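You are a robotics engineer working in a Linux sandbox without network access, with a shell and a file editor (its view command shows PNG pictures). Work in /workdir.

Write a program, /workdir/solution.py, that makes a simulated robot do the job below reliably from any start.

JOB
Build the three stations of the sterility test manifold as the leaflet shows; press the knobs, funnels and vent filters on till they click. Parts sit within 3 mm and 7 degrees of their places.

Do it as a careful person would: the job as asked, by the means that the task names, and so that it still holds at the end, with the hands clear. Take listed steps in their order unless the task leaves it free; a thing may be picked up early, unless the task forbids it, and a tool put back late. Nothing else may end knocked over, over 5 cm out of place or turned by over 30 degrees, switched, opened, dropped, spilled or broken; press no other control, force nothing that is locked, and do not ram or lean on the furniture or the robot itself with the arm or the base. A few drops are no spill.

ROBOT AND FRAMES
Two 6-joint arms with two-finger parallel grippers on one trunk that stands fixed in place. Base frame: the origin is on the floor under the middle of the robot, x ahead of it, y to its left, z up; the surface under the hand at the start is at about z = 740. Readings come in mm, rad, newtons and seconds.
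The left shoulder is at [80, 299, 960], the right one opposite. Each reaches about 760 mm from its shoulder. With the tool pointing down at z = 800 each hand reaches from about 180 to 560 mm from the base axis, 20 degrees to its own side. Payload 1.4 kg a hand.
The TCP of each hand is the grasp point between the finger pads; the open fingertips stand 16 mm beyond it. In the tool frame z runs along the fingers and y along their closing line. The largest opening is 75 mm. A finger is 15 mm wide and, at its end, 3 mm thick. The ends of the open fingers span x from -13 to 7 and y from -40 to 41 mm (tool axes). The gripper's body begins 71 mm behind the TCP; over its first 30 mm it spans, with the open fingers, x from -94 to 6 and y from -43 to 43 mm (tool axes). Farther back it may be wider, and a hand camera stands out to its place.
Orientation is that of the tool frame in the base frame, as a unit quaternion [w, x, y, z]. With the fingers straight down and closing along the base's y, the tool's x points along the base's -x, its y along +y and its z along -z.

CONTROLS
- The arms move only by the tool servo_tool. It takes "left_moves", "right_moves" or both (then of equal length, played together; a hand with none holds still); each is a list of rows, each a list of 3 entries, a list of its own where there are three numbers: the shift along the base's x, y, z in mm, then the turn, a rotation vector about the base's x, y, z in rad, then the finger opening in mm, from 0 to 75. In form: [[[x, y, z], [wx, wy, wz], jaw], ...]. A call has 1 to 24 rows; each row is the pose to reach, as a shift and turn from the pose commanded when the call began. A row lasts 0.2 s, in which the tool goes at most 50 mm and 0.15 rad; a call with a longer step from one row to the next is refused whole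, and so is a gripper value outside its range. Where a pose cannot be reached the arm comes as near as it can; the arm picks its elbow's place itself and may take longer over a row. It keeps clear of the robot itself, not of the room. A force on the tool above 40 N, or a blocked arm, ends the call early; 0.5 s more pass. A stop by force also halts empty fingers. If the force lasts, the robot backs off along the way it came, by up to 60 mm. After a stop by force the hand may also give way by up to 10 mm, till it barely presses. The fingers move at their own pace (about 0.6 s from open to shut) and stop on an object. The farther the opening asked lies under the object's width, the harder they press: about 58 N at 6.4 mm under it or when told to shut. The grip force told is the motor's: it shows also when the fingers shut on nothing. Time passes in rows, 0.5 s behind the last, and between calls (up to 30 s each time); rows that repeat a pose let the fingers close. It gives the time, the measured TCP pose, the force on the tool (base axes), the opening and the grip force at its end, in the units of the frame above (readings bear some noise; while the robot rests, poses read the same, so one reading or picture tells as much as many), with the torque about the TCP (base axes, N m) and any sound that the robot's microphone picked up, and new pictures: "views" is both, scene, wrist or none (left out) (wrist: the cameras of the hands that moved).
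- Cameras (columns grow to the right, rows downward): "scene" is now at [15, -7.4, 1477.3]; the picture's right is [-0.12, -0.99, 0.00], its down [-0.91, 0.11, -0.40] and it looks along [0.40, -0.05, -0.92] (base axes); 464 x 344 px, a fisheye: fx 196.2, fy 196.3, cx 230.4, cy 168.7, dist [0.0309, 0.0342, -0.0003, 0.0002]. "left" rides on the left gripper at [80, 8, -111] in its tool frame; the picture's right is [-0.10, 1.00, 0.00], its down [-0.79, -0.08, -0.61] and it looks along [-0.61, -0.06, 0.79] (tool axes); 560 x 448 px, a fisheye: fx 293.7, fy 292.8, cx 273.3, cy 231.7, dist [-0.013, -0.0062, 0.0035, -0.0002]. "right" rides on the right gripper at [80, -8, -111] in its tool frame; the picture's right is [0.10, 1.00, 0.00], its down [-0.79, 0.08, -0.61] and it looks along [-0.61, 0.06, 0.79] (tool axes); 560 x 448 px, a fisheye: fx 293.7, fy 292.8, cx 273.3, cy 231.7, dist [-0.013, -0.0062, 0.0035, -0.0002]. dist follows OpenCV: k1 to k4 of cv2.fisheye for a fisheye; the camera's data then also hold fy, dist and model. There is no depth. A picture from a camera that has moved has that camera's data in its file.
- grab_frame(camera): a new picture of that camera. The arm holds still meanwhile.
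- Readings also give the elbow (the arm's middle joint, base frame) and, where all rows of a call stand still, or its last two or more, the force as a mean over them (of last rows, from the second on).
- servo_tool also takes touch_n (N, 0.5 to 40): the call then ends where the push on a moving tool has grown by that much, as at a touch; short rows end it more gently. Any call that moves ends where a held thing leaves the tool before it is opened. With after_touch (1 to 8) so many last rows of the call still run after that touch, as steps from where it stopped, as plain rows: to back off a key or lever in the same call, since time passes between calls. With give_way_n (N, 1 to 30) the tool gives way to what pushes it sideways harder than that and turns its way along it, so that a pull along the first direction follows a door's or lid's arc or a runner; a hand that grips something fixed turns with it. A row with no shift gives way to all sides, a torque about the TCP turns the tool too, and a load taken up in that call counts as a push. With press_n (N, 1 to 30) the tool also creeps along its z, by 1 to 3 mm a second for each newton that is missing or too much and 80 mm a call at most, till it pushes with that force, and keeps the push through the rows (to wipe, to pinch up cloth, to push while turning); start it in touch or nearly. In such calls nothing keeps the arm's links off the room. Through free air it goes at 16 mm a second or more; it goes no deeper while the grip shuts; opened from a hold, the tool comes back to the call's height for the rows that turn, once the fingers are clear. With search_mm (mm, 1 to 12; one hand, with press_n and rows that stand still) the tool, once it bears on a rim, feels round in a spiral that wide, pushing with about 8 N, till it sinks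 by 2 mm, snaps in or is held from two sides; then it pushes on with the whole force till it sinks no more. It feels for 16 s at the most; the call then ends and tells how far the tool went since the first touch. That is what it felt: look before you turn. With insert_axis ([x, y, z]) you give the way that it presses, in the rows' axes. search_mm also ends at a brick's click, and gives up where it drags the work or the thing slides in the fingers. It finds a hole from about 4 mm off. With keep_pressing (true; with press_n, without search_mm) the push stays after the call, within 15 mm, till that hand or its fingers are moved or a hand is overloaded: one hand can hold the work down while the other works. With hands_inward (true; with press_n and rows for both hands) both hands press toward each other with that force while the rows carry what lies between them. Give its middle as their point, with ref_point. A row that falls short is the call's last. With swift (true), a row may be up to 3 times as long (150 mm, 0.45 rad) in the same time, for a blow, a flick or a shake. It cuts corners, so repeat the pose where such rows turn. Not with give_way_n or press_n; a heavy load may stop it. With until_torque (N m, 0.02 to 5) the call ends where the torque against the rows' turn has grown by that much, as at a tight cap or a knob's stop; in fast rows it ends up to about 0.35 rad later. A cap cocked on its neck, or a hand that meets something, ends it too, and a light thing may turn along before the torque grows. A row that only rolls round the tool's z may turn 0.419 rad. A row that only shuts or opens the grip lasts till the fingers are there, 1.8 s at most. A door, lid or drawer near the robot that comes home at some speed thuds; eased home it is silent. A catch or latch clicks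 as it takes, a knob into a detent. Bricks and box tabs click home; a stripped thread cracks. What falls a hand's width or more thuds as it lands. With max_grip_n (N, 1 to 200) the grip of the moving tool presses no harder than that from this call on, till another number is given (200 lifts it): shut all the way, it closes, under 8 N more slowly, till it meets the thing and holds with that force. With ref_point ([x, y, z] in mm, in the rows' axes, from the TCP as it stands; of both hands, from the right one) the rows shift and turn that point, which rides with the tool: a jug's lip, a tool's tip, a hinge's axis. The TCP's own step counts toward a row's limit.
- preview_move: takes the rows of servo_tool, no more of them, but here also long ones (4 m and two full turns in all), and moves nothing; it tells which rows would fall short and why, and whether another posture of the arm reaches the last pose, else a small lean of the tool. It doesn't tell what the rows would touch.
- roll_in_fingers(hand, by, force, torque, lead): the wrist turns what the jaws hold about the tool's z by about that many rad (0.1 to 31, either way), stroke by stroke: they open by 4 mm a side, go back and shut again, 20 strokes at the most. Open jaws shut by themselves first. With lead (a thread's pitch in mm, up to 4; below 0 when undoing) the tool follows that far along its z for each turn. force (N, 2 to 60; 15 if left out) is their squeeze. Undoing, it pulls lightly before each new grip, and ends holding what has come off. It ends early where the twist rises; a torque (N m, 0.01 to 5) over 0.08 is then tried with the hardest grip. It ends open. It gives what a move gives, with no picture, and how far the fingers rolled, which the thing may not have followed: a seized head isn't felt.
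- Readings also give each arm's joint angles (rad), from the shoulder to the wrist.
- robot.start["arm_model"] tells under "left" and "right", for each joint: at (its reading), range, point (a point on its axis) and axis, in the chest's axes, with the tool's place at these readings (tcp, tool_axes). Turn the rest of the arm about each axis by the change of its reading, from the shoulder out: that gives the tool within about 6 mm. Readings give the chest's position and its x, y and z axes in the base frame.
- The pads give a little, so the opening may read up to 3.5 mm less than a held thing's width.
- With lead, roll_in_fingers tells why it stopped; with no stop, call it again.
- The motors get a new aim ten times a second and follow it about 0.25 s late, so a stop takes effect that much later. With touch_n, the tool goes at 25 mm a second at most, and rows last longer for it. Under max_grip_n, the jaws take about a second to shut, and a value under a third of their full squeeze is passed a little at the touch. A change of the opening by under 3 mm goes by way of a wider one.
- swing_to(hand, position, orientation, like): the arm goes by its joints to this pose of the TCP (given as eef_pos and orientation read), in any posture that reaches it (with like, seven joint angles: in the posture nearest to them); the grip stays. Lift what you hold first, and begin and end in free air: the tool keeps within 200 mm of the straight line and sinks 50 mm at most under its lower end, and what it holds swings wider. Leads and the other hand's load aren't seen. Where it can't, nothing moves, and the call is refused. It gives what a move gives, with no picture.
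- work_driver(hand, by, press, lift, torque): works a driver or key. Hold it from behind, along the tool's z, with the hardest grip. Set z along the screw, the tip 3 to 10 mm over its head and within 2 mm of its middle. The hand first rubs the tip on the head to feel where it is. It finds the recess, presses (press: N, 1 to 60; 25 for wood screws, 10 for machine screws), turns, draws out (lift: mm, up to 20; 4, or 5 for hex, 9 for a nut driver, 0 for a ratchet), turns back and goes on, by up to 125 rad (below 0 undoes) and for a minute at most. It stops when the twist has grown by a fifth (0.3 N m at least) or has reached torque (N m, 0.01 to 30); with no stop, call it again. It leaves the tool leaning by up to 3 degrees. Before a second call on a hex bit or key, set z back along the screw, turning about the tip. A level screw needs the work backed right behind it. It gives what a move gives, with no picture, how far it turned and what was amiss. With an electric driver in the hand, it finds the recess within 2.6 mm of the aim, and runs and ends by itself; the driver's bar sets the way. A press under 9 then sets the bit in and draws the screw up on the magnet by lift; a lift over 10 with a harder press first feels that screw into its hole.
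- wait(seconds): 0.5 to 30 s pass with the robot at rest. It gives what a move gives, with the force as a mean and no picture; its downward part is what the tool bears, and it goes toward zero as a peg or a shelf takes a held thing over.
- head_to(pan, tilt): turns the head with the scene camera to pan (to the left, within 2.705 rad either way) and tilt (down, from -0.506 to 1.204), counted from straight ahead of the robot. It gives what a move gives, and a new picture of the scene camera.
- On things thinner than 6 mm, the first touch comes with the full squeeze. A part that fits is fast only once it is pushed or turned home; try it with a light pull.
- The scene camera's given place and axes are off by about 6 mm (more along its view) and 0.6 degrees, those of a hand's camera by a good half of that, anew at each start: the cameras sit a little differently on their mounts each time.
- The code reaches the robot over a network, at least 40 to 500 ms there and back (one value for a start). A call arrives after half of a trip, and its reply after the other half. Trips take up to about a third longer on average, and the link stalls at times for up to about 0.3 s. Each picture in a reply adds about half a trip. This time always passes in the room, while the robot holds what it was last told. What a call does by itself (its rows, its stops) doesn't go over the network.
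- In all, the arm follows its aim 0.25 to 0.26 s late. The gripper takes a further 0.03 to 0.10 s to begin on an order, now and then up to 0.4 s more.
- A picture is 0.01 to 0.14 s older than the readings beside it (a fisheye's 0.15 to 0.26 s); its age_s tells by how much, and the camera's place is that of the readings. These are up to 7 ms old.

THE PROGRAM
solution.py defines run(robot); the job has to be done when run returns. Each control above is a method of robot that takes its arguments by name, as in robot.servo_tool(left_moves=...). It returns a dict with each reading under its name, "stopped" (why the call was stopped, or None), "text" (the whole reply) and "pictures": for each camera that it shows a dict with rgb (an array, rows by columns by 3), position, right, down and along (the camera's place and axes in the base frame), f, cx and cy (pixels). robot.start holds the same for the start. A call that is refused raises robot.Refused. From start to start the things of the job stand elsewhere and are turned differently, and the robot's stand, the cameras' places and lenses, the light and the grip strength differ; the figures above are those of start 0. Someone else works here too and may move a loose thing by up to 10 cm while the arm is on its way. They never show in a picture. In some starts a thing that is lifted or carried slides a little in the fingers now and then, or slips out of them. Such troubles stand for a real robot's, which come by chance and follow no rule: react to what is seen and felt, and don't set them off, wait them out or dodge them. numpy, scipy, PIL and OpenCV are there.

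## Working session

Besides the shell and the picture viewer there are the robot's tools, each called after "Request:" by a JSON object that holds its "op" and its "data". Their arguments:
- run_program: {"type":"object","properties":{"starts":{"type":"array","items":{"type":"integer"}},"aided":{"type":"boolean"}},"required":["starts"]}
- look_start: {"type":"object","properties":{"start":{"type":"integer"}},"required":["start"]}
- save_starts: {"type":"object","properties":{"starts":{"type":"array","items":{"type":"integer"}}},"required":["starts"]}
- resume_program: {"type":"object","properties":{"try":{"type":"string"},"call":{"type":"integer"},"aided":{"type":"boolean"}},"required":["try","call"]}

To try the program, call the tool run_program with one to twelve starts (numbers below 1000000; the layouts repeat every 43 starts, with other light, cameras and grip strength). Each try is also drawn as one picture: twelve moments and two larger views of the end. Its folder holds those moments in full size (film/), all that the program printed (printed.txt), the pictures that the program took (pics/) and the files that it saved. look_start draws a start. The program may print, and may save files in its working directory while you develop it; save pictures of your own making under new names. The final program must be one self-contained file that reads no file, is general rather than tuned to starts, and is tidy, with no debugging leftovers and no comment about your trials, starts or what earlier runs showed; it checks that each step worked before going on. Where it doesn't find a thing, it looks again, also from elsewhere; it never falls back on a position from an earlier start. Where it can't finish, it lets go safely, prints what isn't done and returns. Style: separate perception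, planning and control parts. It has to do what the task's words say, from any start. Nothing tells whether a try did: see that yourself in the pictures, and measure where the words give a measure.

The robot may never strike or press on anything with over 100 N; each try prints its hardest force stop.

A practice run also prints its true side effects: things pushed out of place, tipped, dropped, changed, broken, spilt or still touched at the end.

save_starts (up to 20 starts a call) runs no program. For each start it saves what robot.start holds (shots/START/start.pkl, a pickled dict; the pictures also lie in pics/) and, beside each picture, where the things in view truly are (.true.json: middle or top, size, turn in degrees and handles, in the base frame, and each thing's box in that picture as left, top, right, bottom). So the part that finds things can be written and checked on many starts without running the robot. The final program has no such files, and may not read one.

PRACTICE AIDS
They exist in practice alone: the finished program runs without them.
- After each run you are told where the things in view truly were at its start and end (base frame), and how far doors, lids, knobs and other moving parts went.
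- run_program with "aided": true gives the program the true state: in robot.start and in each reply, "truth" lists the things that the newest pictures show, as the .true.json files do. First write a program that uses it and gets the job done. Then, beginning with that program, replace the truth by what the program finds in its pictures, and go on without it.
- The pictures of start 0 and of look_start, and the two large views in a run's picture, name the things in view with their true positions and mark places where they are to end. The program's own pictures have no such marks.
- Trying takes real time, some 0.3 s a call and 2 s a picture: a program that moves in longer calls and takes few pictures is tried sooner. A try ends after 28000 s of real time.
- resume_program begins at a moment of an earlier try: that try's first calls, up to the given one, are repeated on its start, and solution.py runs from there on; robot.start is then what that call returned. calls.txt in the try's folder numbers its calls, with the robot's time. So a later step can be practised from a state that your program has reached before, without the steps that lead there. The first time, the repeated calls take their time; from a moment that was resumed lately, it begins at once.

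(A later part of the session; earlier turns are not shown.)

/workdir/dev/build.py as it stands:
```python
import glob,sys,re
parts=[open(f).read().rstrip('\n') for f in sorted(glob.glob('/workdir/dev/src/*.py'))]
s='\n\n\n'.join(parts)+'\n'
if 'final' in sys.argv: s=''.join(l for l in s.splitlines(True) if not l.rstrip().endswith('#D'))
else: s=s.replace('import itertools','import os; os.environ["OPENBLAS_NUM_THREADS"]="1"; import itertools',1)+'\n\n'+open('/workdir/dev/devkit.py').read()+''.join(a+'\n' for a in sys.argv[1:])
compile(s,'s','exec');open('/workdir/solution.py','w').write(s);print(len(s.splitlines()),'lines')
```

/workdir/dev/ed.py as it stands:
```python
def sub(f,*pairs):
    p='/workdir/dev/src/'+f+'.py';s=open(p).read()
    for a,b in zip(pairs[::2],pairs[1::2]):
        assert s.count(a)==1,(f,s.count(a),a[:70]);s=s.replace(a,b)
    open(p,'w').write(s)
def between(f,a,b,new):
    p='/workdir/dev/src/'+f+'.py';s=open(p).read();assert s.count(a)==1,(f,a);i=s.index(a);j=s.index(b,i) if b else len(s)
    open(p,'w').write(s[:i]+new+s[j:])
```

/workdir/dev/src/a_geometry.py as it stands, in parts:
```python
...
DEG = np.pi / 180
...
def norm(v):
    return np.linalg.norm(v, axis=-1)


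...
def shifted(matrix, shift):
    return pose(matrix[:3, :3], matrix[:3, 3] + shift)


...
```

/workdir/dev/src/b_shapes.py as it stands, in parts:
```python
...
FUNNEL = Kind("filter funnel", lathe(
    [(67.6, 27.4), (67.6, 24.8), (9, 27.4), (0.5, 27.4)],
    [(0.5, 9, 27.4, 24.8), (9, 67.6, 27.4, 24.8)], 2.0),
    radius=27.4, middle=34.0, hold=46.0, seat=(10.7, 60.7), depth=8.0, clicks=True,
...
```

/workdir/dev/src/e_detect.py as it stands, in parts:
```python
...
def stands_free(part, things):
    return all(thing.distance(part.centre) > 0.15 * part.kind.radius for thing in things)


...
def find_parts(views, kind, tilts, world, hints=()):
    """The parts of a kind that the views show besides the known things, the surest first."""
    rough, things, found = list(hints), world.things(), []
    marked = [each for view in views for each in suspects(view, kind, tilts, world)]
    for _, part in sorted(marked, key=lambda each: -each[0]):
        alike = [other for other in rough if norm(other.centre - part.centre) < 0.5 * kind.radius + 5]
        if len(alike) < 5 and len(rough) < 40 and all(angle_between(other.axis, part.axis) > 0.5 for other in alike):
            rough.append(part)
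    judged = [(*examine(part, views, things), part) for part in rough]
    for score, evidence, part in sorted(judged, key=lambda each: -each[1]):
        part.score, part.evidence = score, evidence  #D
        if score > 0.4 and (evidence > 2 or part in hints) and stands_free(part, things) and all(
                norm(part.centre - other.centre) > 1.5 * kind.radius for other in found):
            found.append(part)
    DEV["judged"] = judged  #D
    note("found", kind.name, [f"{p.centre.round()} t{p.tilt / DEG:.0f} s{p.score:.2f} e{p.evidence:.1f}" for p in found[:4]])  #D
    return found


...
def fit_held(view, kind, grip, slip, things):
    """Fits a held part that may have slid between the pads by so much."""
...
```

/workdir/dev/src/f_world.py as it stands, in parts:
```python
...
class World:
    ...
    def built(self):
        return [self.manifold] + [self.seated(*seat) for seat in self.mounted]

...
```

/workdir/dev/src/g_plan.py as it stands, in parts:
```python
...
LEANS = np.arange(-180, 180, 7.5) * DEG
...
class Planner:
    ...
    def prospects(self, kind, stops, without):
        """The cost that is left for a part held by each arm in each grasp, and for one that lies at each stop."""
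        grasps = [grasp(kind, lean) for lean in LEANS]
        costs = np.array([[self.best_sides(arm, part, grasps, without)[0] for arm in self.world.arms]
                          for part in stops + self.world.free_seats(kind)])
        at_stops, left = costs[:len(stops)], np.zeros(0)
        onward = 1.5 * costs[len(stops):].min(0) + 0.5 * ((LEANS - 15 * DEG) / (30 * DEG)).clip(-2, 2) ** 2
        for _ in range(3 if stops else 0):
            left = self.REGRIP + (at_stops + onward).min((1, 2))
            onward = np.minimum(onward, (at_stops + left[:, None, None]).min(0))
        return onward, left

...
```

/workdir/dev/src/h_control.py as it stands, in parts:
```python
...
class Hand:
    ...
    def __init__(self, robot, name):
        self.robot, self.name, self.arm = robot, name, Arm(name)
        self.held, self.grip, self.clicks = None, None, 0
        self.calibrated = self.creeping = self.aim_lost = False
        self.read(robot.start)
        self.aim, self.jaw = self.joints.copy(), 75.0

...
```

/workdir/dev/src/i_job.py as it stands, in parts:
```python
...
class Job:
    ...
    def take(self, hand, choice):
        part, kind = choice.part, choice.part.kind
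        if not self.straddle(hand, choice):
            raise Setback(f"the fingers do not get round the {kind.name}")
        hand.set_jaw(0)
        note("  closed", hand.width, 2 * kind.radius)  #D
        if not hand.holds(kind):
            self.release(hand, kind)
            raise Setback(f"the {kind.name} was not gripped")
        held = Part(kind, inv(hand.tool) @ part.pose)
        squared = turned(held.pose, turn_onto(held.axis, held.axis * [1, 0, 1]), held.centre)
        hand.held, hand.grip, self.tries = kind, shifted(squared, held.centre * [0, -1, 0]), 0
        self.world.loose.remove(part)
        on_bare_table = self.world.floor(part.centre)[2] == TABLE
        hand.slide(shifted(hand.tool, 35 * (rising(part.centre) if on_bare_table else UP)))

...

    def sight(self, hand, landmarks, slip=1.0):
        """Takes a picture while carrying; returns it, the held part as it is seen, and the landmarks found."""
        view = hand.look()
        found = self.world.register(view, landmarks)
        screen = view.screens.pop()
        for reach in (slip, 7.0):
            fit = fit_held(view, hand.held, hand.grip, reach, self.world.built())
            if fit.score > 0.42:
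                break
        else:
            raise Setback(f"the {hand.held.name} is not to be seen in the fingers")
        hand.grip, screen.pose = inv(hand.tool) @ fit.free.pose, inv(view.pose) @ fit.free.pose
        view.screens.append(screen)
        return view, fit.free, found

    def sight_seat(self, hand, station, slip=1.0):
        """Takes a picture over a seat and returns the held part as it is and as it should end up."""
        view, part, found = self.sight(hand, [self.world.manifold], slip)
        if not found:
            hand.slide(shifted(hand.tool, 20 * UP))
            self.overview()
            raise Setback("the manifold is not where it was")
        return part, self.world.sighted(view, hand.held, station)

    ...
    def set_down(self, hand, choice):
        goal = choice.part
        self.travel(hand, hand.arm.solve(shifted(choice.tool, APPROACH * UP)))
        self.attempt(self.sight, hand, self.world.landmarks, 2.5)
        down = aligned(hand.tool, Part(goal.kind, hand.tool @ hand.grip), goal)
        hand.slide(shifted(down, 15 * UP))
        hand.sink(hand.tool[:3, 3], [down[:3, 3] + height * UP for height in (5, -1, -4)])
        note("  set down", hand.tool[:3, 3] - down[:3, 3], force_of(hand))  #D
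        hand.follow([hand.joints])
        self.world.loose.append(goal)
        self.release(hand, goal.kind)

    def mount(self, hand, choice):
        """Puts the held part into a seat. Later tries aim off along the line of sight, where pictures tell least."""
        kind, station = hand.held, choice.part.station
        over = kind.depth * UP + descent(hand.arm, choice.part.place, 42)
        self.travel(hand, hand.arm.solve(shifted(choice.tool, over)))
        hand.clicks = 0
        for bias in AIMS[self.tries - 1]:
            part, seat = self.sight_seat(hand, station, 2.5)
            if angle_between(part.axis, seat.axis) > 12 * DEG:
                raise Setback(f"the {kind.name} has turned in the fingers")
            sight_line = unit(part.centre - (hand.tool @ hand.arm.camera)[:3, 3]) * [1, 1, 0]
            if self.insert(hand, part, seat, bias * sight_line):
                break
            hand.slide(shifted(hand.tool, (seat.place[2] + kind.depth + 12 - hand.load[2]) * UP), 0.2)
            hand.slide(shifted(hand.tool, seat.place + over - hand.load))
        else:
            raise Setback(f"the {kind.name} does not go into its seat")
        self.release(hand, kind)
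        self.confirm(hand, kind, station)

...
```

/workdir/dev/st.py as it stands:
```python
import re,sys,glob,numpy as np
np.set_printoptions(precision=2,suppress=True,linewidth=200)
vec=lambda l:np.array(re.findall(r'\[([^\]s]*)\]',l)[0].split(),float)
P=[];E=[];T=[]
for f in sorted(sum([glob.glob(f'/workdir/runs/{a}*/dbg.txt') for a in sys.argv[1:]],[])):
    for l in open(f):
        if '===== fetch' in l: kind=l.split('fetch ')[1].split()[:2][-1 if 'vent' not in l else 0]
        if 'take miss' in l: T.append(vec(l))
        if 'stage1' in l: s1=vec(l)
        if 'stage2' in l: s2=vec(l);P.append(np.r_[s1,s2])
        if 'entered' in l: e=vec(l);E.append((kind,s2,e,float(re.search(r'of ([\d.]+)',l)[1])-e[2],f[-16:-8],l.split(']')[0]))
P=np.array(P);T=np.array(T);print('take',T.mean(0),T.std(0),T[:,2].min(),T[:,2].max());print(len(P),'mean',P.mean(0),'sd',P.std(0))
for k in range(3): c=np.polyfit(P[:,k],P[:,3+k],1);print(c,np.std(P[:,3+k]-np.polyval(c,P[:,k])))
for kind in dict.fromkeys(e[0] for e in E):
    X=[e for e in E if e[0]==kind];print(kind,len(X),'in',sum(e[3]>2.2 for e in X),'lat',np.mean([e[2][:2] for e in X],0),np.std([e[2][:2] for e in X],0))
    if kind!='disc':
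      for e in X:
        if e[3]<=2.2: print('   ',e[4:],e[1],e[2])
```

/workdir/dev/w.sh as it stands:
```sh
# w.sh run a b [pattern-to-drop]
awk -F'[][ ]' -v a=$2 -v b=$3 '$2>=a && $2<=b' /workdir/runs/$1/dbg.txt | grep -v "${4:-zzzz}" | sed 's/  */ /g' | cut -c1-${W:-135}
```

```bash
cd /workdir/dev; cat > /tmp/e2.py <<'E'
from ed import *
sub('b_shapes','''    [(67.6, 27.4), (67.6, 24.8), (9, 27.4), (0.5, 27.4)],
    [(0.5, 9, 27.4, 24.8), (9, 67.6, 27.4, 24.8)], 2.0),''','''    [(67.5, 27.8), (67.5, 24.75), (9.6, 27.8), (0.7, 27.6), (0.7, 24.75)],
    [(0.7, 9.6, 27.6, 24.75), (9.6, 67.5, 27.8, 24.75)], 2.0),''')
sub('e_detect','''        if score > 0.4 and (evidence > 2 or part in hints) and stands_free(part, things) and all(
                norm(part.centre - other.centre) > 1.5 * kind.radius for other in found):
''','''        likely = score > 0.4 if part in hints else score > (0.4 if len(views) > 1 else 0.48) and evidence > 2
        if likely and stands_free(part, things) and all(norm(part.centre - other.centre) > 1.5 * kind.radius for other in found):
''')
sub('g_plan','''        onward = 1.5 * costs[len(stops):].min(0) + 0.5 * ((LEANS - 15 * DEG) / (30 * DEG)).clip(-2, 2) ** 2
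''','''        poor_sight = 0.5 * (LEANS / (30 * DEG) - 0.5).clip(-2, 2) ** 2 + kind.radius / 10 * (-LEANS / (30 * DEG)).clip(0, 1)
        onward = 1.5 * costs[len(stops):].min(0) + poor_sight
''')
sub('h_control','self.held, self.grip, self.clicks = None, None, 0','self.held, self.first_grip, self.grip, self.clicks = None, None, None, 0')
sub('i_job','''        hand.held, hand.grip, self.tries = kind, shifted(squared, held.centre * [0, -1, 0]), 0
''','''        hand.held, self.tries = kind, 0
        hand.grip = hand.first_grip = shifted(squared, held.centre * [0, -1, 0])
''','def sight(self, hand, landmarks, slip=1.0):','def sight(self, hand, landmarks, afresh):','''        for reach in (slip, 7.0):
            fit = fit_held(view, hand.held, hand.grip, reach, self.world.built())
''','''        for grip, slip in ((hand.grip, 1.0), (hand.first_grip, 2.5), (hand.first_grip, 7.0))[afresh:]:
            fit = fit_held(view, hand.held, grip, slip, self.world.built())
''','def sight_seat(self, hand, station, slip=1.0):','def sight_seat(self, hand, station, afresh=False):','[self.world.manifold], slip)','[self.world.manifold], afresh)',
'self.world.landmarks, 2.5)','self.world.landmarks, True)','self.sight_seat(hand, station, 2.5)','self.sight_seat(hand, station, afresh=True)')
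E
python3 - < /tmp/e2.py; python3 build.py; python3 smoke.py 014_start16 85 | tail -8
```

```text
1798 lines
undefined {'setback'}
unused {'DEV_COUNT', '__getattr__', 'truth_part', 'json', '__len__', '_'}
odd attrs {'servo_tool', 'co_name', 'process_time', '_getframe', 'grab_frame', 'f_code', 'head_to', 'product', 'environ', 'wait', 'flush'}
the valve knob is not to be seen in the fingers
the valve knob is not to be seen in the fingers
the valve knob has slipped out
replayed 71
```

```bash
cd /workdir/dev; tail -32 smoke.py; find /tmp -name dbg.txt -mmin -5 | head -1 | xargs tail -25 | cut -c1-150
```

```text
stored=set(dir(builtins));attrs=set()
for n in ast.walk(T):
    if isinstance(n,ast.Name) and not isinstance(n.ctx,ast.Load): stored.add(n.id)
    if isinstance(n,(ast.FunctionDef,ast.ClassDef)): stored.add(n.name)
    if isinstance(n,ast.arg): stored.add(n.arg)
    if isinstance(n,ast.alias): stored.add(n.asname or n.name)
    if isinstance(n,ast.Attribute) and not isinstance(n.ctx,ast.Load): attrs.add(n.attr)
used={n.id for n in ast.walk(T) if isinstance(n,ast.Name) and isinstance(n.ctx,ast.Load)};ua={n.attr for n in ast.walk(T) if isinstance(n,ast.Attribute) and isinstance(n.ctx,ast.Load)}
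print('undefined',used-stored);print('unused',(stored|attrs)-used-ua-set(dir(builtins)))
print('odd attrs',ua-attrs-stored-set(sum([dir(o) for o in (np,np.ndarray,cv2,np.linalg,np.random,np.random.Generator,list,dict,str,set)],[])))
run=sys.argv[1] if len(sys.argv)>1 else '014_start16';N=int(sys.argv[2]) if len(sys.argv)>2 else 70
L=[]
with open(f'/workdir/runs/{run}/log.pkl','rb') as f:
    while len(L)<N:
        r=pickle.load(f)
        if r[0]=='call': L.append(r)
pics=iter(sorted([f for f in glob.glob(f'/workdir/runs/{run}/pics/*.png') if '/000_' not in f],key=lambda f:int(os.path.basename(f).split('_')[0])))
L=[(r[2],r[4],next(pics) if r[2] in ('grab_frame','head_to') else None) for r in L]
class R:
    class Refused(Exception): pass
    start=pickle.load(open(f'/workdir/shots/{run.split("start")[1]}/start.pkl','rb'));k=0;last=None
    def __getattr__(s,n):
        def call(**kw):
            if s.k>=len(L)-15: print('replayed',s.k);sys.exit()
            if n in('grab_frame','head_to'):
                while not L[s.k][2]: s.k+=1
                f=L[s.k][2];P=json.load(open(f[:-4]+'.json'));P['rgb']=cv2.imread(f)[:,:,::-1];s.k+=1
                return dict(L[s.k-1][1],pictures={kw.get('camera','scene'):P})
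            if not L[s.k][2]: s.last=L[s.k][1];s.k+=1
            return s.last
        return call
os.makedirs('/tmp/smoke',exist_ok=True);os.chdir('/tmp/smoke');runpy.run_path('/workdir/solution.py')['run'](R())
[36 109s]   refit valve knob pic 36 score 0.64 like 1.00 n 167 tilt 1.7 [414.81 120.21 739.4 ] [ 0.24  1.44 -0.23  0.33  0.55 -0.  ]
[39 112s]   take miss [ 0.89  0.01 -0.03]
[40 114s]   closed 22.6 24.1
[41 115s] ===== deliver 0.5 -85.0 [312.03 -73.14 770.5 ] [1.01 0.73 1.49 0.61 1.58 0.02] slant 15
[43 119s] register manifold pic 43 score 0.55 n 759 surprise 5.9 [ 1.69  2.5  -1.17 -0.17 -0.1  -0.19]
[43 119s]   held pic 43 score 0.58 n 166 in tool [-0.49 -0.48  1.11  0.07  0.02 -0.01]
[46 122s] register manifold pic 46 score 0.56 n 682 surprise 0.8 [ 0.58  0.77 -0.22  0.06 -0.02 -0.08]
[46 122s]   held pic 46 score 0.58 n 167 in tool [-0.24 -0.02  0.24 -0.04 -0.22  0.01]
[46 122s]   stage1 off [ 0.88 -0.76 -1.48] tilt 0.1
[49 125s] register manifold pic 49 score 0.54 n 674 surprise 0.7 [ 0.19  0.38 -0.46  0.09  0.    0.01]
[49 125s]   held pic 49 score 0.59 n 167 in tool [-0.06  0.01  0.08 -0.05 -0.03  0.01]
[49 125s]   stage2 off [2.27 0.22 0.38] tilt 0.3 bias [-0.22  0.02  0.  ]
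[52 129s] register manifold pic 52 score 0.15 n 655 surprise 5.6 [ 0.3  -1.9   0.79 -0.13 -0.23 -0.  ]
[52 129s]   held pic 52 score 0.21 n 162 in tool [-8.48 -0.35 -7.14 -0.16 -0.74  0.01]
[52 129s]   held pic 52 score 0.11 n 155 in tool [ 5.77 -0.07 -3.67 -0.06  6.34  0.02]
[52 129s] SETBACK the valve knob is not to be seen in the fingers
[52 129s] ===== deliver 0.9 -85.0 [311.52 -73.76 770.5 ] [ 1.    0.77  1.42  0.76  1.36 -0.94] slant 15
[54 141s]   held pic 54 score 0.12 n 167 in tool [-4.28  0.76 -1.01 -0.16 -3.22  0.05]
[54 141s]   held pic 54 score 0.21 n 170 in tool [-23.88   0.38  -6.76  -1.34   0.97   0.04]
[54 141s] SETBACK the valve knob is not to be seen in the fingers
[54 141s] SETBACK the valve knob has slipped out
[55 141s]    EXTRA {'taken': ''}
[55 141s] overview [(0.4, array([655.14,  99.7 , 739.56])), (0.21, array([657.52, 375.33, 736.81])), (0.0, array([ 300., -230.,  740.])), (0.46, array
[56 141s]    EXTRA {'taken': ''}
[56 141s] overview [(0.47, array([ 250.77, -208.31,  740.05])), (0.27, array([473.1 , 336.92, 732.63])), (0.26, array([ 395.93, -241.79,  740.49])), (find: ‘/tmp/bash_tool_c0f4fa3c-e0f2-43b9-8c6a-f1affbce8ac7’: Permission denied
```

Request:
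{"op": "run_program", "data": {"starts": [3,6,15,18,20,23]}}

```text
start 3: the program ran to its end; ended at 994 s after 563 calls; force stops 0; side effects: none; picture: runs/019_start3/film.png
truly, at the start (base frame, mm): filter manifold middle [397.0, -51.0, 766.0], turned -81.0 degrees; filter base middle [215.0, 410.0, 758.0], turned 123.0 degrees; membrane disc middle [188.0, 293.0, 747.0], turned -49.0 degrees; funnel lid middle [279.0, -372.0, 758.0], turned 62.0 degrees; filter base middle [401.0, 222.0, 764.0], turned -16.0 degrees; membrane disc middle [273.0, 90.0, 747.0], turned 95.0 degrees; funnel lid middle [360.0, -330.0, 758.0], turned -90.0 degrees; filter base middle [431.0, 400.0, 758.0], turned -118.0 degrees; membrane disc middle [195.0, -26.0, 747.0], turned -137.0 degrees; funnel lid middle [323.0, -532.0, 752.0], turned 131.0 degrees; valve knob middle [259.0, 276.0, 761.0], turned 41.0 degrees; filter funnel middle [267.0, -144.0, 774.0], turned -177.0 degrees; vent filter middle [263.0, 6.0, 752.0], turned -19.0 degrees; valve knob middle [195.0, 199.0, 755.0], turned -71.0 degrees; filter funnel middle [500.0, -325.0, 778.0], turned -113.0 degrees; vent filter middle [463.0, -495.0, 752.0], turned 60.0 degrees
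truly, at the end (base frame, mm): filter manifold middle [397.0, -51.0, 766.0], turned -81.0 degrees; filter base middle [421.0, -133.0, 791.0], turned -42.0 degrees; membrane disc middle [408.0, -50.0, 811.0], turned -159.0 degrees; funnel lid middle [394.0, 34.0, 875.0], turned 166.0 degrees; filter base middle [393.0, 35.0, 791.0], turned 12.0 degrees; membrane disc middle [394.0, 35.0, 811.0], turned 143.0 degrees; funnel lid middle [407.0, -49.0, 875.0], turned -58.0 degrees; filter base middle [408.0, -49.0, 791.0], turned 146.0 degrees; funnel lid middle [422.0, -133.0, 875.0], turned -157.0 degrees; valve knob middle [336.0, 26.0, 787.0], turned -47.0 degrees; filter funnel middle [393.0, 35.0, 835.0], turned -154.0 degrees; vent filter middle [407.0, -49.0, 891.0], turned -50.0 degrees; valve knob middle [350.0, -58.0, 787.0], turned -175.0 degrees; filter funnel middle [408.0, -49.0, 835.0], turned -56.0 degrees; vent filter middle [422.0, -133.0, 891.0], turned 131.0 degrees; valve knob middle [364.0, -142.0, 787.0], turned 80.0 degrees
things have moved round the filter base

start 6: the program ran to its end; ended at 868 s after 514 calls; force stops 0; side effects: none; picture: runs/019_start6/film.png
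truly, at the start (base frame, mm): filter manifold middle [417.0, -56.0, 766.0], turned -82.0 degrees; filter base middle [509.0, 354.0, 758.0], turned 117.0 degrees; membrane disc middle [261.0, 363.0, 750.0], turned 96.0 degrees; funnel lid middle [317.0, -251.0, 759.0], turned 122.0 degrees; filter base middle [464.0, 259.0, 765.0], turned -77.0 degrees; membrane disc middle [492.0, 122.0, 751.0], turned 114.0 degrees; funnel lid middle [408.0, -374.0, 758.0], turned 1.0 degrees; filter base middle [382.0, 379.0, 757.0], turned 164.0 degrees; membrane disc middle [285.0, -24.0, 747.0], turned 19.0 degrees; funnel lid middle [417.0, -509.0, 752.0], turned 132.0 degrees; valve knob middle [558.0, 247.0, 755.0], turned -125.0 degrees; filter funnel middle [196.0, -290.0, 774.0], turned -138.0 degrees; vent filter middle [201.0, -394.0, 752.0], turned -97.0 degrees; valve knob middle [196.0, 150.0, 755.0], turned 169.0 degrees; filter funnel middle [209.0, -470.0, 774.0], turned -15.0 degrees; vent filter middle [267.0, -166.0, 752.0], turned -177.0 degrees
truly, at the end (base frame, mm): filter manifold middle [417.0, -56.0, 766.0], turned -82.0 degrees; filter base middle [414.0, 29.0, 791.0], turned 70.0 degrees; funnel lid middle [427.0, -55.0, 875.0], turned 131.0 degrees; filter base middle [427.0, -55.0, 791.0], turned -173.0 degrees; funnel lid middle [440.0, -139.0, 875.0], turned 39.0 degrees; filter base middle [440.0, -139.0, 791.0], turned 90.0 degrees; funnel lid middle [414.0, 29.0, 875.0], turned -156.0 degrees; valve knob middle [358.0, 21.0, 787.0], turned 179.0 degrees; filter funnel middle [414.0, 29.0, 835.0], turned -26.0 degrees; vent filter middle [440.0, -139.0, 891.0], turned -9.0 degrees; valve knob middle [382.0, -147.0, 787.0], turned 42.0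 degrees; filter funnel middle [427.0, -55.0, 835.0], turned 106.0 degrees; vent filter middle [414.0, 29.0, 891.0], turned -145.0 degrees; valve knob middle [370.0, -63.0, 787.0], turned 66.0 degrees; filter funnel middle [440.0, -139.0, 835.0], turned -88.0 degrees; vent filter middle [427.0, -55.0, 891.0], turned 58.0 degrees

start 15: the program ran to its end; ended at 973 s after 544 calls; force stops 0; side effects: none; picture: runs/019_start15/film.png
truly, at the start (base frame, mm): filter manifold middle [260.0, -41.0, 766.0], turned -101.0 degrees; filter base middle [328.0, 181.0, 764.0], turned -110.0 degrees; membrane disc middle [342.0, 275.0, 753.0], turned 31.0 degrees; funnel lid middle [446.0, -523.0, 752.0], turned -30.0 degrees; filter base middle [498.0, 239.0, 758.0], turned -96.0 degrees; membrane disc middle [488.0, 14.0, 747.0], turned -53.0 degrees; funnel lid middle [189.0, -381.0, 752.0], turned 101.0 degrees; filter base middle [217.0, 135.0, 757.0], turned 22.0 degrees; membrane disc middle [450.0, -67.0, 747.0], turned -23.0 degrees; funnel lid middle [360.0, -415.0, 758.0], turned -90.0 degrees; valve knob middle [405.0, 89.0, 755.0], turned -34.0 degrees; filter funnel middle [294.0, -542.0, 774.0], turned 27.0 degrees; vent filter middle [392.0, 5.0, 752.0], turned -165.0 degrees; valve knob middle [192.0, 303.0, 755.0], turned -73.0 degrees; filter funnel middle [452.0, -263.0, 780.0], turned 76.0 degrees; vent filter middle [190.0, -254.0, 752.0], turned 31.0 degrees
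truly, at the end (base frame, mm): filter manifold middle [260.0, -41.0, 766.0], turned -101.0 degrees; filter base middle [286.0, 40.0, 791.0], turned -151.0 degrees; membrane disc middle [286.0, 39.0, 811.0], turned -16.0 degrees; funnel lid middle [270.0, -44.0, 875.0], turned 66.0 degrees; filter base middle [254.0, -127.0, 791.0], turned -114.0 degrees; membrane disc middle [270.0, -44.0, 811.0], turned -92.0 degrees; funnel lid middle [286.0, 40.0, 875.0], turned -107.0 degrees; filter base middle [270.0, -44.0, 791.0], turned -169.0 degrees; membrane disc middle [254.0, -128.0, 811.0], turned -14.0 degrees; funnel lid middle [254.0, -127.0, 875.0], turned -18.0 degrees; valve knob middle [229.0, 51.0, 787.0], turned -50.0 degrees; filter funnel middle [270.0, -44.0, 835.0], turned 123.0 degrees; vent filter middle [270.0, -44.0, 891.0], turned -174.0 degrees; valve knob middle [197.0, -116.0, 787.0], turned -10.0 degrees; filter funnel middle [254.0, -127.0, 835.0], turned 116.0 degrees; vent filter middle [286.0, 40.0, 891.0], turned -128.0 degrees
things have moved round the filter base

start 18: the program ran to its end; ended at 835 s after 534 calls; force stops 0; side effects: none; picture: runs/019_start18/film.png
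truly, at the start (base frame, mm): filter manifold middle [493.0, -56.0, 766.0], turned -94.0 degrees; filter base middle [570.0, 388.0, 757.0], turned 104.0 degrees; membrane disc middle [404.0, 282.0, 753.0], turned -96.0 degrees; funnel lid middle [460.0, -245.0, 758.0], turned -90.0 degrees; filter base middle [295.0, 199.0, 758.0], turned -19.0 degrees; membrane disc middle [537.0, 115.0, 753.0], turned -149.0 degrees; funnel lid middle [460.0, -330.0, 758.0], turned -90.0 degrees; filter base middle [367.0, 419.0, 758.0], turned -147.0 degrees; membrane disc middle [313.0, -121.0, 747.0], turned -59.0 degrees; funnel lid middle [422.0, -540.0, 752.0], turned 9.0 degrees; valve knob middle [328.0, 286.0, 755.0], turned -89.0 degrees; filter funnel middle [561.0, -295.0, 780.0], turned 157.0 degrees; vent filter middle [354.0, -352.0, 758.0], turned 73.0 degrees; valve knob middle [599.0, 87.0, 755.0], turned -95.0 degrees; filter funnel middle [304.0, -242.0, 774.0], turned 57.0 degrees; vent filter middle [636.0, -358.0, 752.0], turned 4.0 degrees
truly, at the end (base frame, mm): filter manifold middle [493.0, -56.0, 766.0], turned -94.0 degrees; filter base middle [503.0, -57.0, 791.0], turned 1.0 degrees; membrane disc middle [509.0, 27.0, 811.0], turned -105.0 degrees; funnel lid middle [508.0, 28.0, 875.0], turned -59.0 degrees; filter base middle [497.0, -142.0, 791.0], turned -57.0 degrees; membrane disc middle [503.0, -58.0, 811.0], turned -109.0 degrees; funnel lid middle [497.0, -143.0, 875.0], turned -66.0 degrees; filter base middle [509.0, 27.0, 791.0], turned 156.0 degrees; membrane disc middle [496.0, -142.0, 811.0], turned -74.0 degrees; funnel lid middle [502.0, -58.0, 875.0], turned 72.0 degrees; valve knob middle [451.0, 32.0, 787.0], turned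 -136.0 degrees; filter funnel middle [503.0, -57.0, 835.0], turned -156.0 degrees; vent filter middle [502.0, -58.0, 891.0], turned 98.0 degrees; valve knob middle [445.0, -53.0, 787.0], turned -111.0 degrees; filter funnel middle [497.0, -142.0, 835.0], turned 65.0 degrees; vent filter middle [508.0, 28.0, 891.0], turned 38.0 degrees

start 20: the program ran to its end; ended at 1001 s after 525 calls; force stops 0; side effects: none; picture: runs/019_start20/film.png
truly, at the start (base frame, mm): filter manifold middle [479.0, -96.0, 766.0], turned -85.0 degrees; filter base middle [605.0, 194.0, 758.0], turned 59.0 degrees; membrane disc middle [628.0, 337.0, 747.0], turned -110.0 degrees; funnel lid middle [634.0, -365.0, 752.0], turned -153.0 degrees; filter base middle [313.0, 361.0, 758.0], turned 35.0 degrees; membrane disc middle [370.0, 246.0, 753.0], turned 64.0 degrees; funnel lid middle [422.0, -291.0, 758.0], turned 65.0 degrees; filter base middle [488.0, 204.0, 765.0], turned 129.0 degrees; membrane disc middle [247.0, 125.0, 747.0], turned -178.0 degrees; funnel lid middle [502.0, -452.0, 758.0], turned -8.0 degrees; valve knob middle [313.0, 69.0, 761.0], turned -63.0 degrees; filter funnel middle [243.0, -338.0, 774.0], turned 93.0 degrees; vent filter middle [258.0, -516.0, 752.0], turned 104.0 degrees; valve knob middle [281.0, -46.0, 755.0], turned -20.0 degrees; filter funnel middle [274.0, -143.0, 774.0], turned 126.0 degrees; vent filter middle [275.0, -458.0, 751.0], turned -80.0 degrees
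truly, at the end (base frame, mm): filter manifold middle [479.0, -96.0, 766.0], turned -85.0 degrees; filter base middle [482.0, -11.0, 791.0], turned 35.0 degrees; membrane disc middle [489.0, -96.0, 811.0], turned -143.0 degrees; funnel lid middle [482.0, -11.0, 875.0], turned -106.0 degrees; filter base middle [497.0, -180.0, 791.0], turned -77.0 degrees; membrane disc middle [482.0, -11.0, 811.0], turned 31.0 degrees; funnel lid middle [497.0, -179.0, 875.0], turned 73.0 degrees; filter base middle [489.0, -96.0, 791.0], turned 134.0 degrees; membrane disc middle [498.0, -180.0, 811.0], turned 127.0 degrees; funnel lid middle [488.0, -96.0, 875.0], turned 33.0 degrees; valve knob middle [431.0, -101.0, 787.0], turned -88.0 degrees; filter funnel middle [489.0, -96.0, 835.0], turned -171.0 degrees; vent filter middle [488.0, -96.0, 891.0], turned -136.0 degrees; valve knob middle [440.0, -186.0, 787.0], turned -51.0 degrees; filter funnel middle [497.0, -180.0, 835.0], turned 94.0 degrees; vent filter middle [482.0, -11.0, 891.0], turned 75.0 degrees

start 23: the program ran to its end; ended at 796 s after 518 calls; force stops 0; side effects: none; picture: runs/019_start23/film.png
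truly, at the start (base frame, mm): filter manifold middle [355.0, 115.0, 766.0], turned 160.0 degrees; filter base middle [479.0, 282.0, 765.0], turned -170.0 degrees; membrane disc middle [554.0, 386.0, 747.0], turned -165.0 degrees; funnel lid middle [402.0, -154.0, 758.0], turned 29.0 degrees; filter base middle [372.0, 302.0, 764.0], turned 144.0 degrees; membrane disc middle [350.0, 445.0, 753.0], turned -137.0 degrees; funnel lid middle [478.0, -62.0, 758.0], turned 66.0 degrees; filter base middle [209.0, 338.0, 758.0], turned -103.0 degrees; membrane disc middle [345.0, 555.0, 747.0], turned 151.0 degrees; funnel lid middle [287.0, -228.0, 758.0], turned 149.0 degrees; valve knob middle [190.0, 404.0, 755.0], turned -178.0 degrees; filter funnel middle [196.0, -283.0, 774.0], turned -157.0 degrees; vent filter middle [320.0, -400.0, 752.0], turned 43.0 degrees; valve knob middle [411.0, 425.0, 761.0], turned -117.0 degrees; filter funnel middle [502.0, -195.0, 778.0], turned 173.0 degrees; vent filter middle [459.0, -358.0, 752.0], turned 79.0 degrees
truly, at the end (base frame, mm): filter manifold middle [355.0, 115.0, 766.0], turned 160.0 degrees; filter base middle [351.0, 105.0, 791.0], turned 133.0 degrees; funnel lid middle [351.0, 105.0, 875.0], turned 61.0 degrees; filter base middle [272.0, 135.0, 791.0], turned 80.0 degrees; funnel lid middle [272.0, 135.0, 875.0], turned 82.0 degrees; funnel lid middle [432.0, 75.0, 875.0], turned -180.0 degrees; valve knob middle [452.0, 130.0, 787.0], turned 24.0 degrees; filter funnel middle [432.0, 75.0, 835.0], turned 83.0 degrees; vent filter middle [272.0, 135.0, 891.0], turned 146.0 degrees; valve knob middle [372.0, 160.0, 787.0], turned -157.0 degrees; filter funnel middle [272.0, 135.0, 835.0], turned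 -130.0 degrees; vent filter middle [351.0, 105.0, 891.0], turned 159.0 degrees; valve knob middle [292.0, 189.0, 787.0], turned 63.0 degrees; filter funnel middle [351.0, 105.0, 835.0], turned 143.0 degrees; vent filter middle [432.0, 75.0, 891.0], turned 38.0 degrees; filter base board middle [360.0, 380.0, 753.0], turned -90.0 degrees
```

```bash
cd /workdir/dev; python3 st.py 019 | tail -32; for d in ../runs/019*; do echo $d $(grep -c "CHECK.*home True" $d/dbg.txt) $(grep -c "snap" $d/dbg.txt) $(grep -c "pop" $d/dbg.txt); grep -h "SETBACK\|home False\|no clear\|EXTRA" $d/dbg.txt | grep -v "'heard': 'snap'" | cut -c1-160; done
```

```text
take [ 0.21 -0.19 -0.15] [0.63 0.36 0.63] -2.88 1.02
112 mean [-0.05  0.37 -0.72  0.04  0.09 -0.07] sd [0.88 1.07 1.27 0.84 0.75 1.26]
[-0.39  0.02] 0.7641366357682892
[0.09 0.05] 0.7420368861143966
[-0.03 -0.09] 1.2623663718632683
knob 18 in 17 lat [ 0.47 -0.03] [0.66 0.44]
    ('_start23', '[102 193s') [ 1.05  0.33 -0.87] [ 0.69  0.12 13.33]
base 18 in 18 lat [ 0.35 -0.1 ] [0.49 0.46]
disc 18 in 16 lat [0.46 0.04] [0.45 0.36]
funnel 18 in 18 lat [0.06 0.04] [0.49 0.46]
lid 18 in 13 lat [ 0.11 -0.21] [0.63 0.45]
    ('_start15', '[454 808s') [-0.8  -0.08 -2.59] [ 0.48 -0.24  5.38]
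    ('_start18', '[415 664s') [-0.59  0.3  -0.54] [ 0.11 -0.15  5.43]
    ('_start18', '[443 704s') [-1.82  0.85 -1.4 ] [1.03 0.17 8.27]
    ('_start23', '[388 603s') [-0.88 -1.67 -3.2 ] [ 0.06 -0.4   5.44]
    ('9_start3', '[467 837s') [-1.65  1.    0.02] [ 0.09 -0.33  6.48]
vent 18 in 11 lat [ 0.51 -0.02] [0.83 0.53]
    ('_start18', '[471 742s') [-0.01  0.36  0.22] [0.53 0.78 6.39]
    ('_start18', '[498 782s') [-0.89  1.1   0.79] [0.26 0.16 6.83]
    ('_start18', '[525 820s') [ 1.11 -0.04  1.31] [ 3.02 -0.11  7.65]
    ('_start20', '[487 921s') [-1.02  0.2  -1.47] [0.41 0.78 7.15]
    ('_start23', '[447 694s') [-0.31  0.36  0.41] [ 1.4  -0.49  7.78]
    ('_start23', '[482 740s') [-0.73 -0.49 -1.96] [ 0.65 -0.17  7.59]
    ('9_start6', '[450 761s') [-1.48 -0.76 -1.14] [ 0.87 -0.4   7.09]
../runs/019_start15 18 9 0
[142 276s] SETBACK things have moved round the filter base
../runs/019_start18 18 9 0
../runs/019_start20 18 9 0
../runs/019_start23 18 9 0
../runs/019_start3 17 9 0
[116 248s] SETBACK things have moved round the filter base
[396 721s]   CHECK filter funnel home False clicked 1
../runs/019_start6 17 9 0
[352 600s]   CHECK filter funnel home False clicked 1
```

View /workdir/runs/019_start15/film.png

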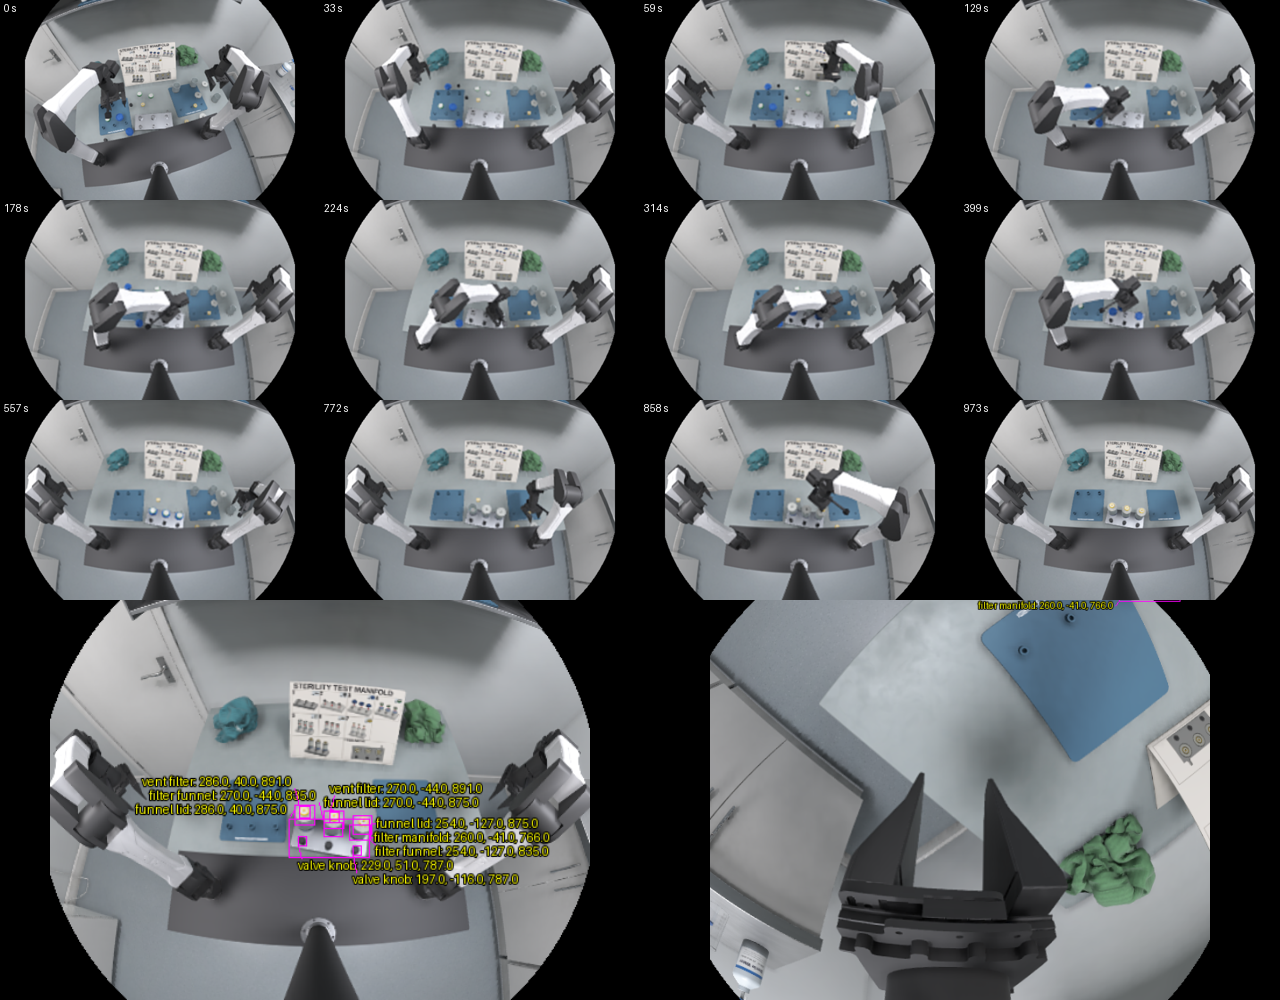

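```bash
cd /workdir/dev; sh w.sh 019_start3 395 396; sh w.sh 019_start6 351 352; sh w.sh 019_start3 112 116;  sh w.sh 019_start15 138 142
```

```text
[396 721s] register manifold pic 396 score 0.52 n 1348 surprise 4.6 [-0.43 1.36 0.35 -0.17 0.21 0.17]
[396 721s] refit filter base pic 396 score 0.37 like 0.45 n 195 tilt 0.3 [415.7 -53.65 771.58] [-0.94 -3.25 -0.42 0.16 -0.24 -0. ]
[396 721s] refit filter funnel pic 396 score 0.60 like 1.00 n 326 tilt 0.7 [416.91 -50.65 799.96] [ 1.33 3.08 -0.32 -0.88 0.16 -0. ]
[396 721s] CHECK filter funnel home False clicked 1
[396 721s] ===== fetch funnel lid 1.8 right [ 329.79 -531.84 739.64] [-0.73 0.54 2.05 0.32 1.57 0.12]
[352 600s] register manifold pic 352 score 0.56 n 1692 surprise 3.4 [-0.14 1.53 -0.71 -0.1 0.17 0.19]
[352 600s] refit filter base pic 352 score 0.49 like 0.00 n 216 tilt 0.4 [406.93 26.99 772.12] [-2.94 -2.04 0.12 0.05 -0.35 -0. ]
[352 600s] refit filter funnel pic 352 score 0.66 like 1.00 n 185 tilt 1.1 [409.08 28.4 798.26] [ 2.33 1.43 -2.56 -1.19 0.32 -0.01]
[352 600s] CHECK filter funnel home False clicked 1
[352 600s] ===== fetch funnel lid 1.6 right [ 403.5 -372.98 747.3 ] [-0.21 0.5 2.07 0.28 1.6 0.07]
[112 235s] register manifold pic 112 score 0.59 n 396 surprise 1.0 [-0.69 0.29 -0.49 0.03 -0.11 0.12]
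[112 235s] refit valve knob pic 112 score 0.74 like 1.00 n 135 tilt 0.3 [ 371.84 -143.27 768.39] [-0.57 0.24 -2.11 0.26 0.13 -0. ]
[112 235s] CHECK valve knob home True clicked 1
[112 235s] ===== fetch filter base 0.5 left [412.1 221.46 745.74] [ 0.24 0.5 2.05 0.35 1.59 -0.01]
[116 248s] register manifold pic 116 score 0.61 n 716 surprise 2.6 [-0.63 -2.39 -0.77 -0.07 -0.07 0.16]
[116 248s] register left board pic 116 score 0.63 n 287 surprise 4.7 [-0.85 1.51 1.12 0.14 0. 0.16]
[116 248s] refit filter base pic 116 score 0.10 like 0.00 n 253 tilt 5.9 [427.86 219.31 750.89] [15.76 -2.16 5.15 -6.15 0.1 -0.02]
[116 248s] found filter base ['[413. 283. 768.] t45 s0.62 e6.5']
[116 248s] SETBACK things have moved round the filter base
[116 248s] ===== fetch filter base 1.2 left [442.61 398.34 740.29] [-0.25 0.62 1.86 0.48 1.75 0.74]
[140 272s] register manifold pic 140 score 0.61 n 1084 surprise 1.4 [-0.25 -0.56 0.07 -0. 0.12 -0.13]
[140 272s] refit filter base pic 140 score 0.65 like 1.00 n 255 tilt 0.8 [279.36 41.31 770.49] [-0.17 -0.79 -1.51 -0.84 0.08 -0. ]
[140 272s] CHECK filter base home True clicked 0
[140 272s] ===== fetch filter base 0.8 left [492.5 242.81 738.78] [0.13 0.8 1.55 0.56 1.63 0.25]
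[142 276s] register left board pic 142 score 0.65 n 246 surprise 0.7 [-0.17 -0.35 0.52 0.07 0.04 -0.17]
[142 276s] refit filter base pic 142 score 0.05 like 0.00 n 253 tilt 3.8 [494.16 242.21 739.52] [ 1.66 -0.6 0.73 0.76 -3.06 -0.02]
[142 276s] found filter base ['[554. 196. 763.] t2 s0.61 e5.9']
[142 276s] SETBACK things have moved round the filter base
[142 276s] ===== fetch filter base 1.0 left [554.31 196.29 738.94] [ 0.2 1.07 1.04 0.81 1.43 -0.5 ]
```

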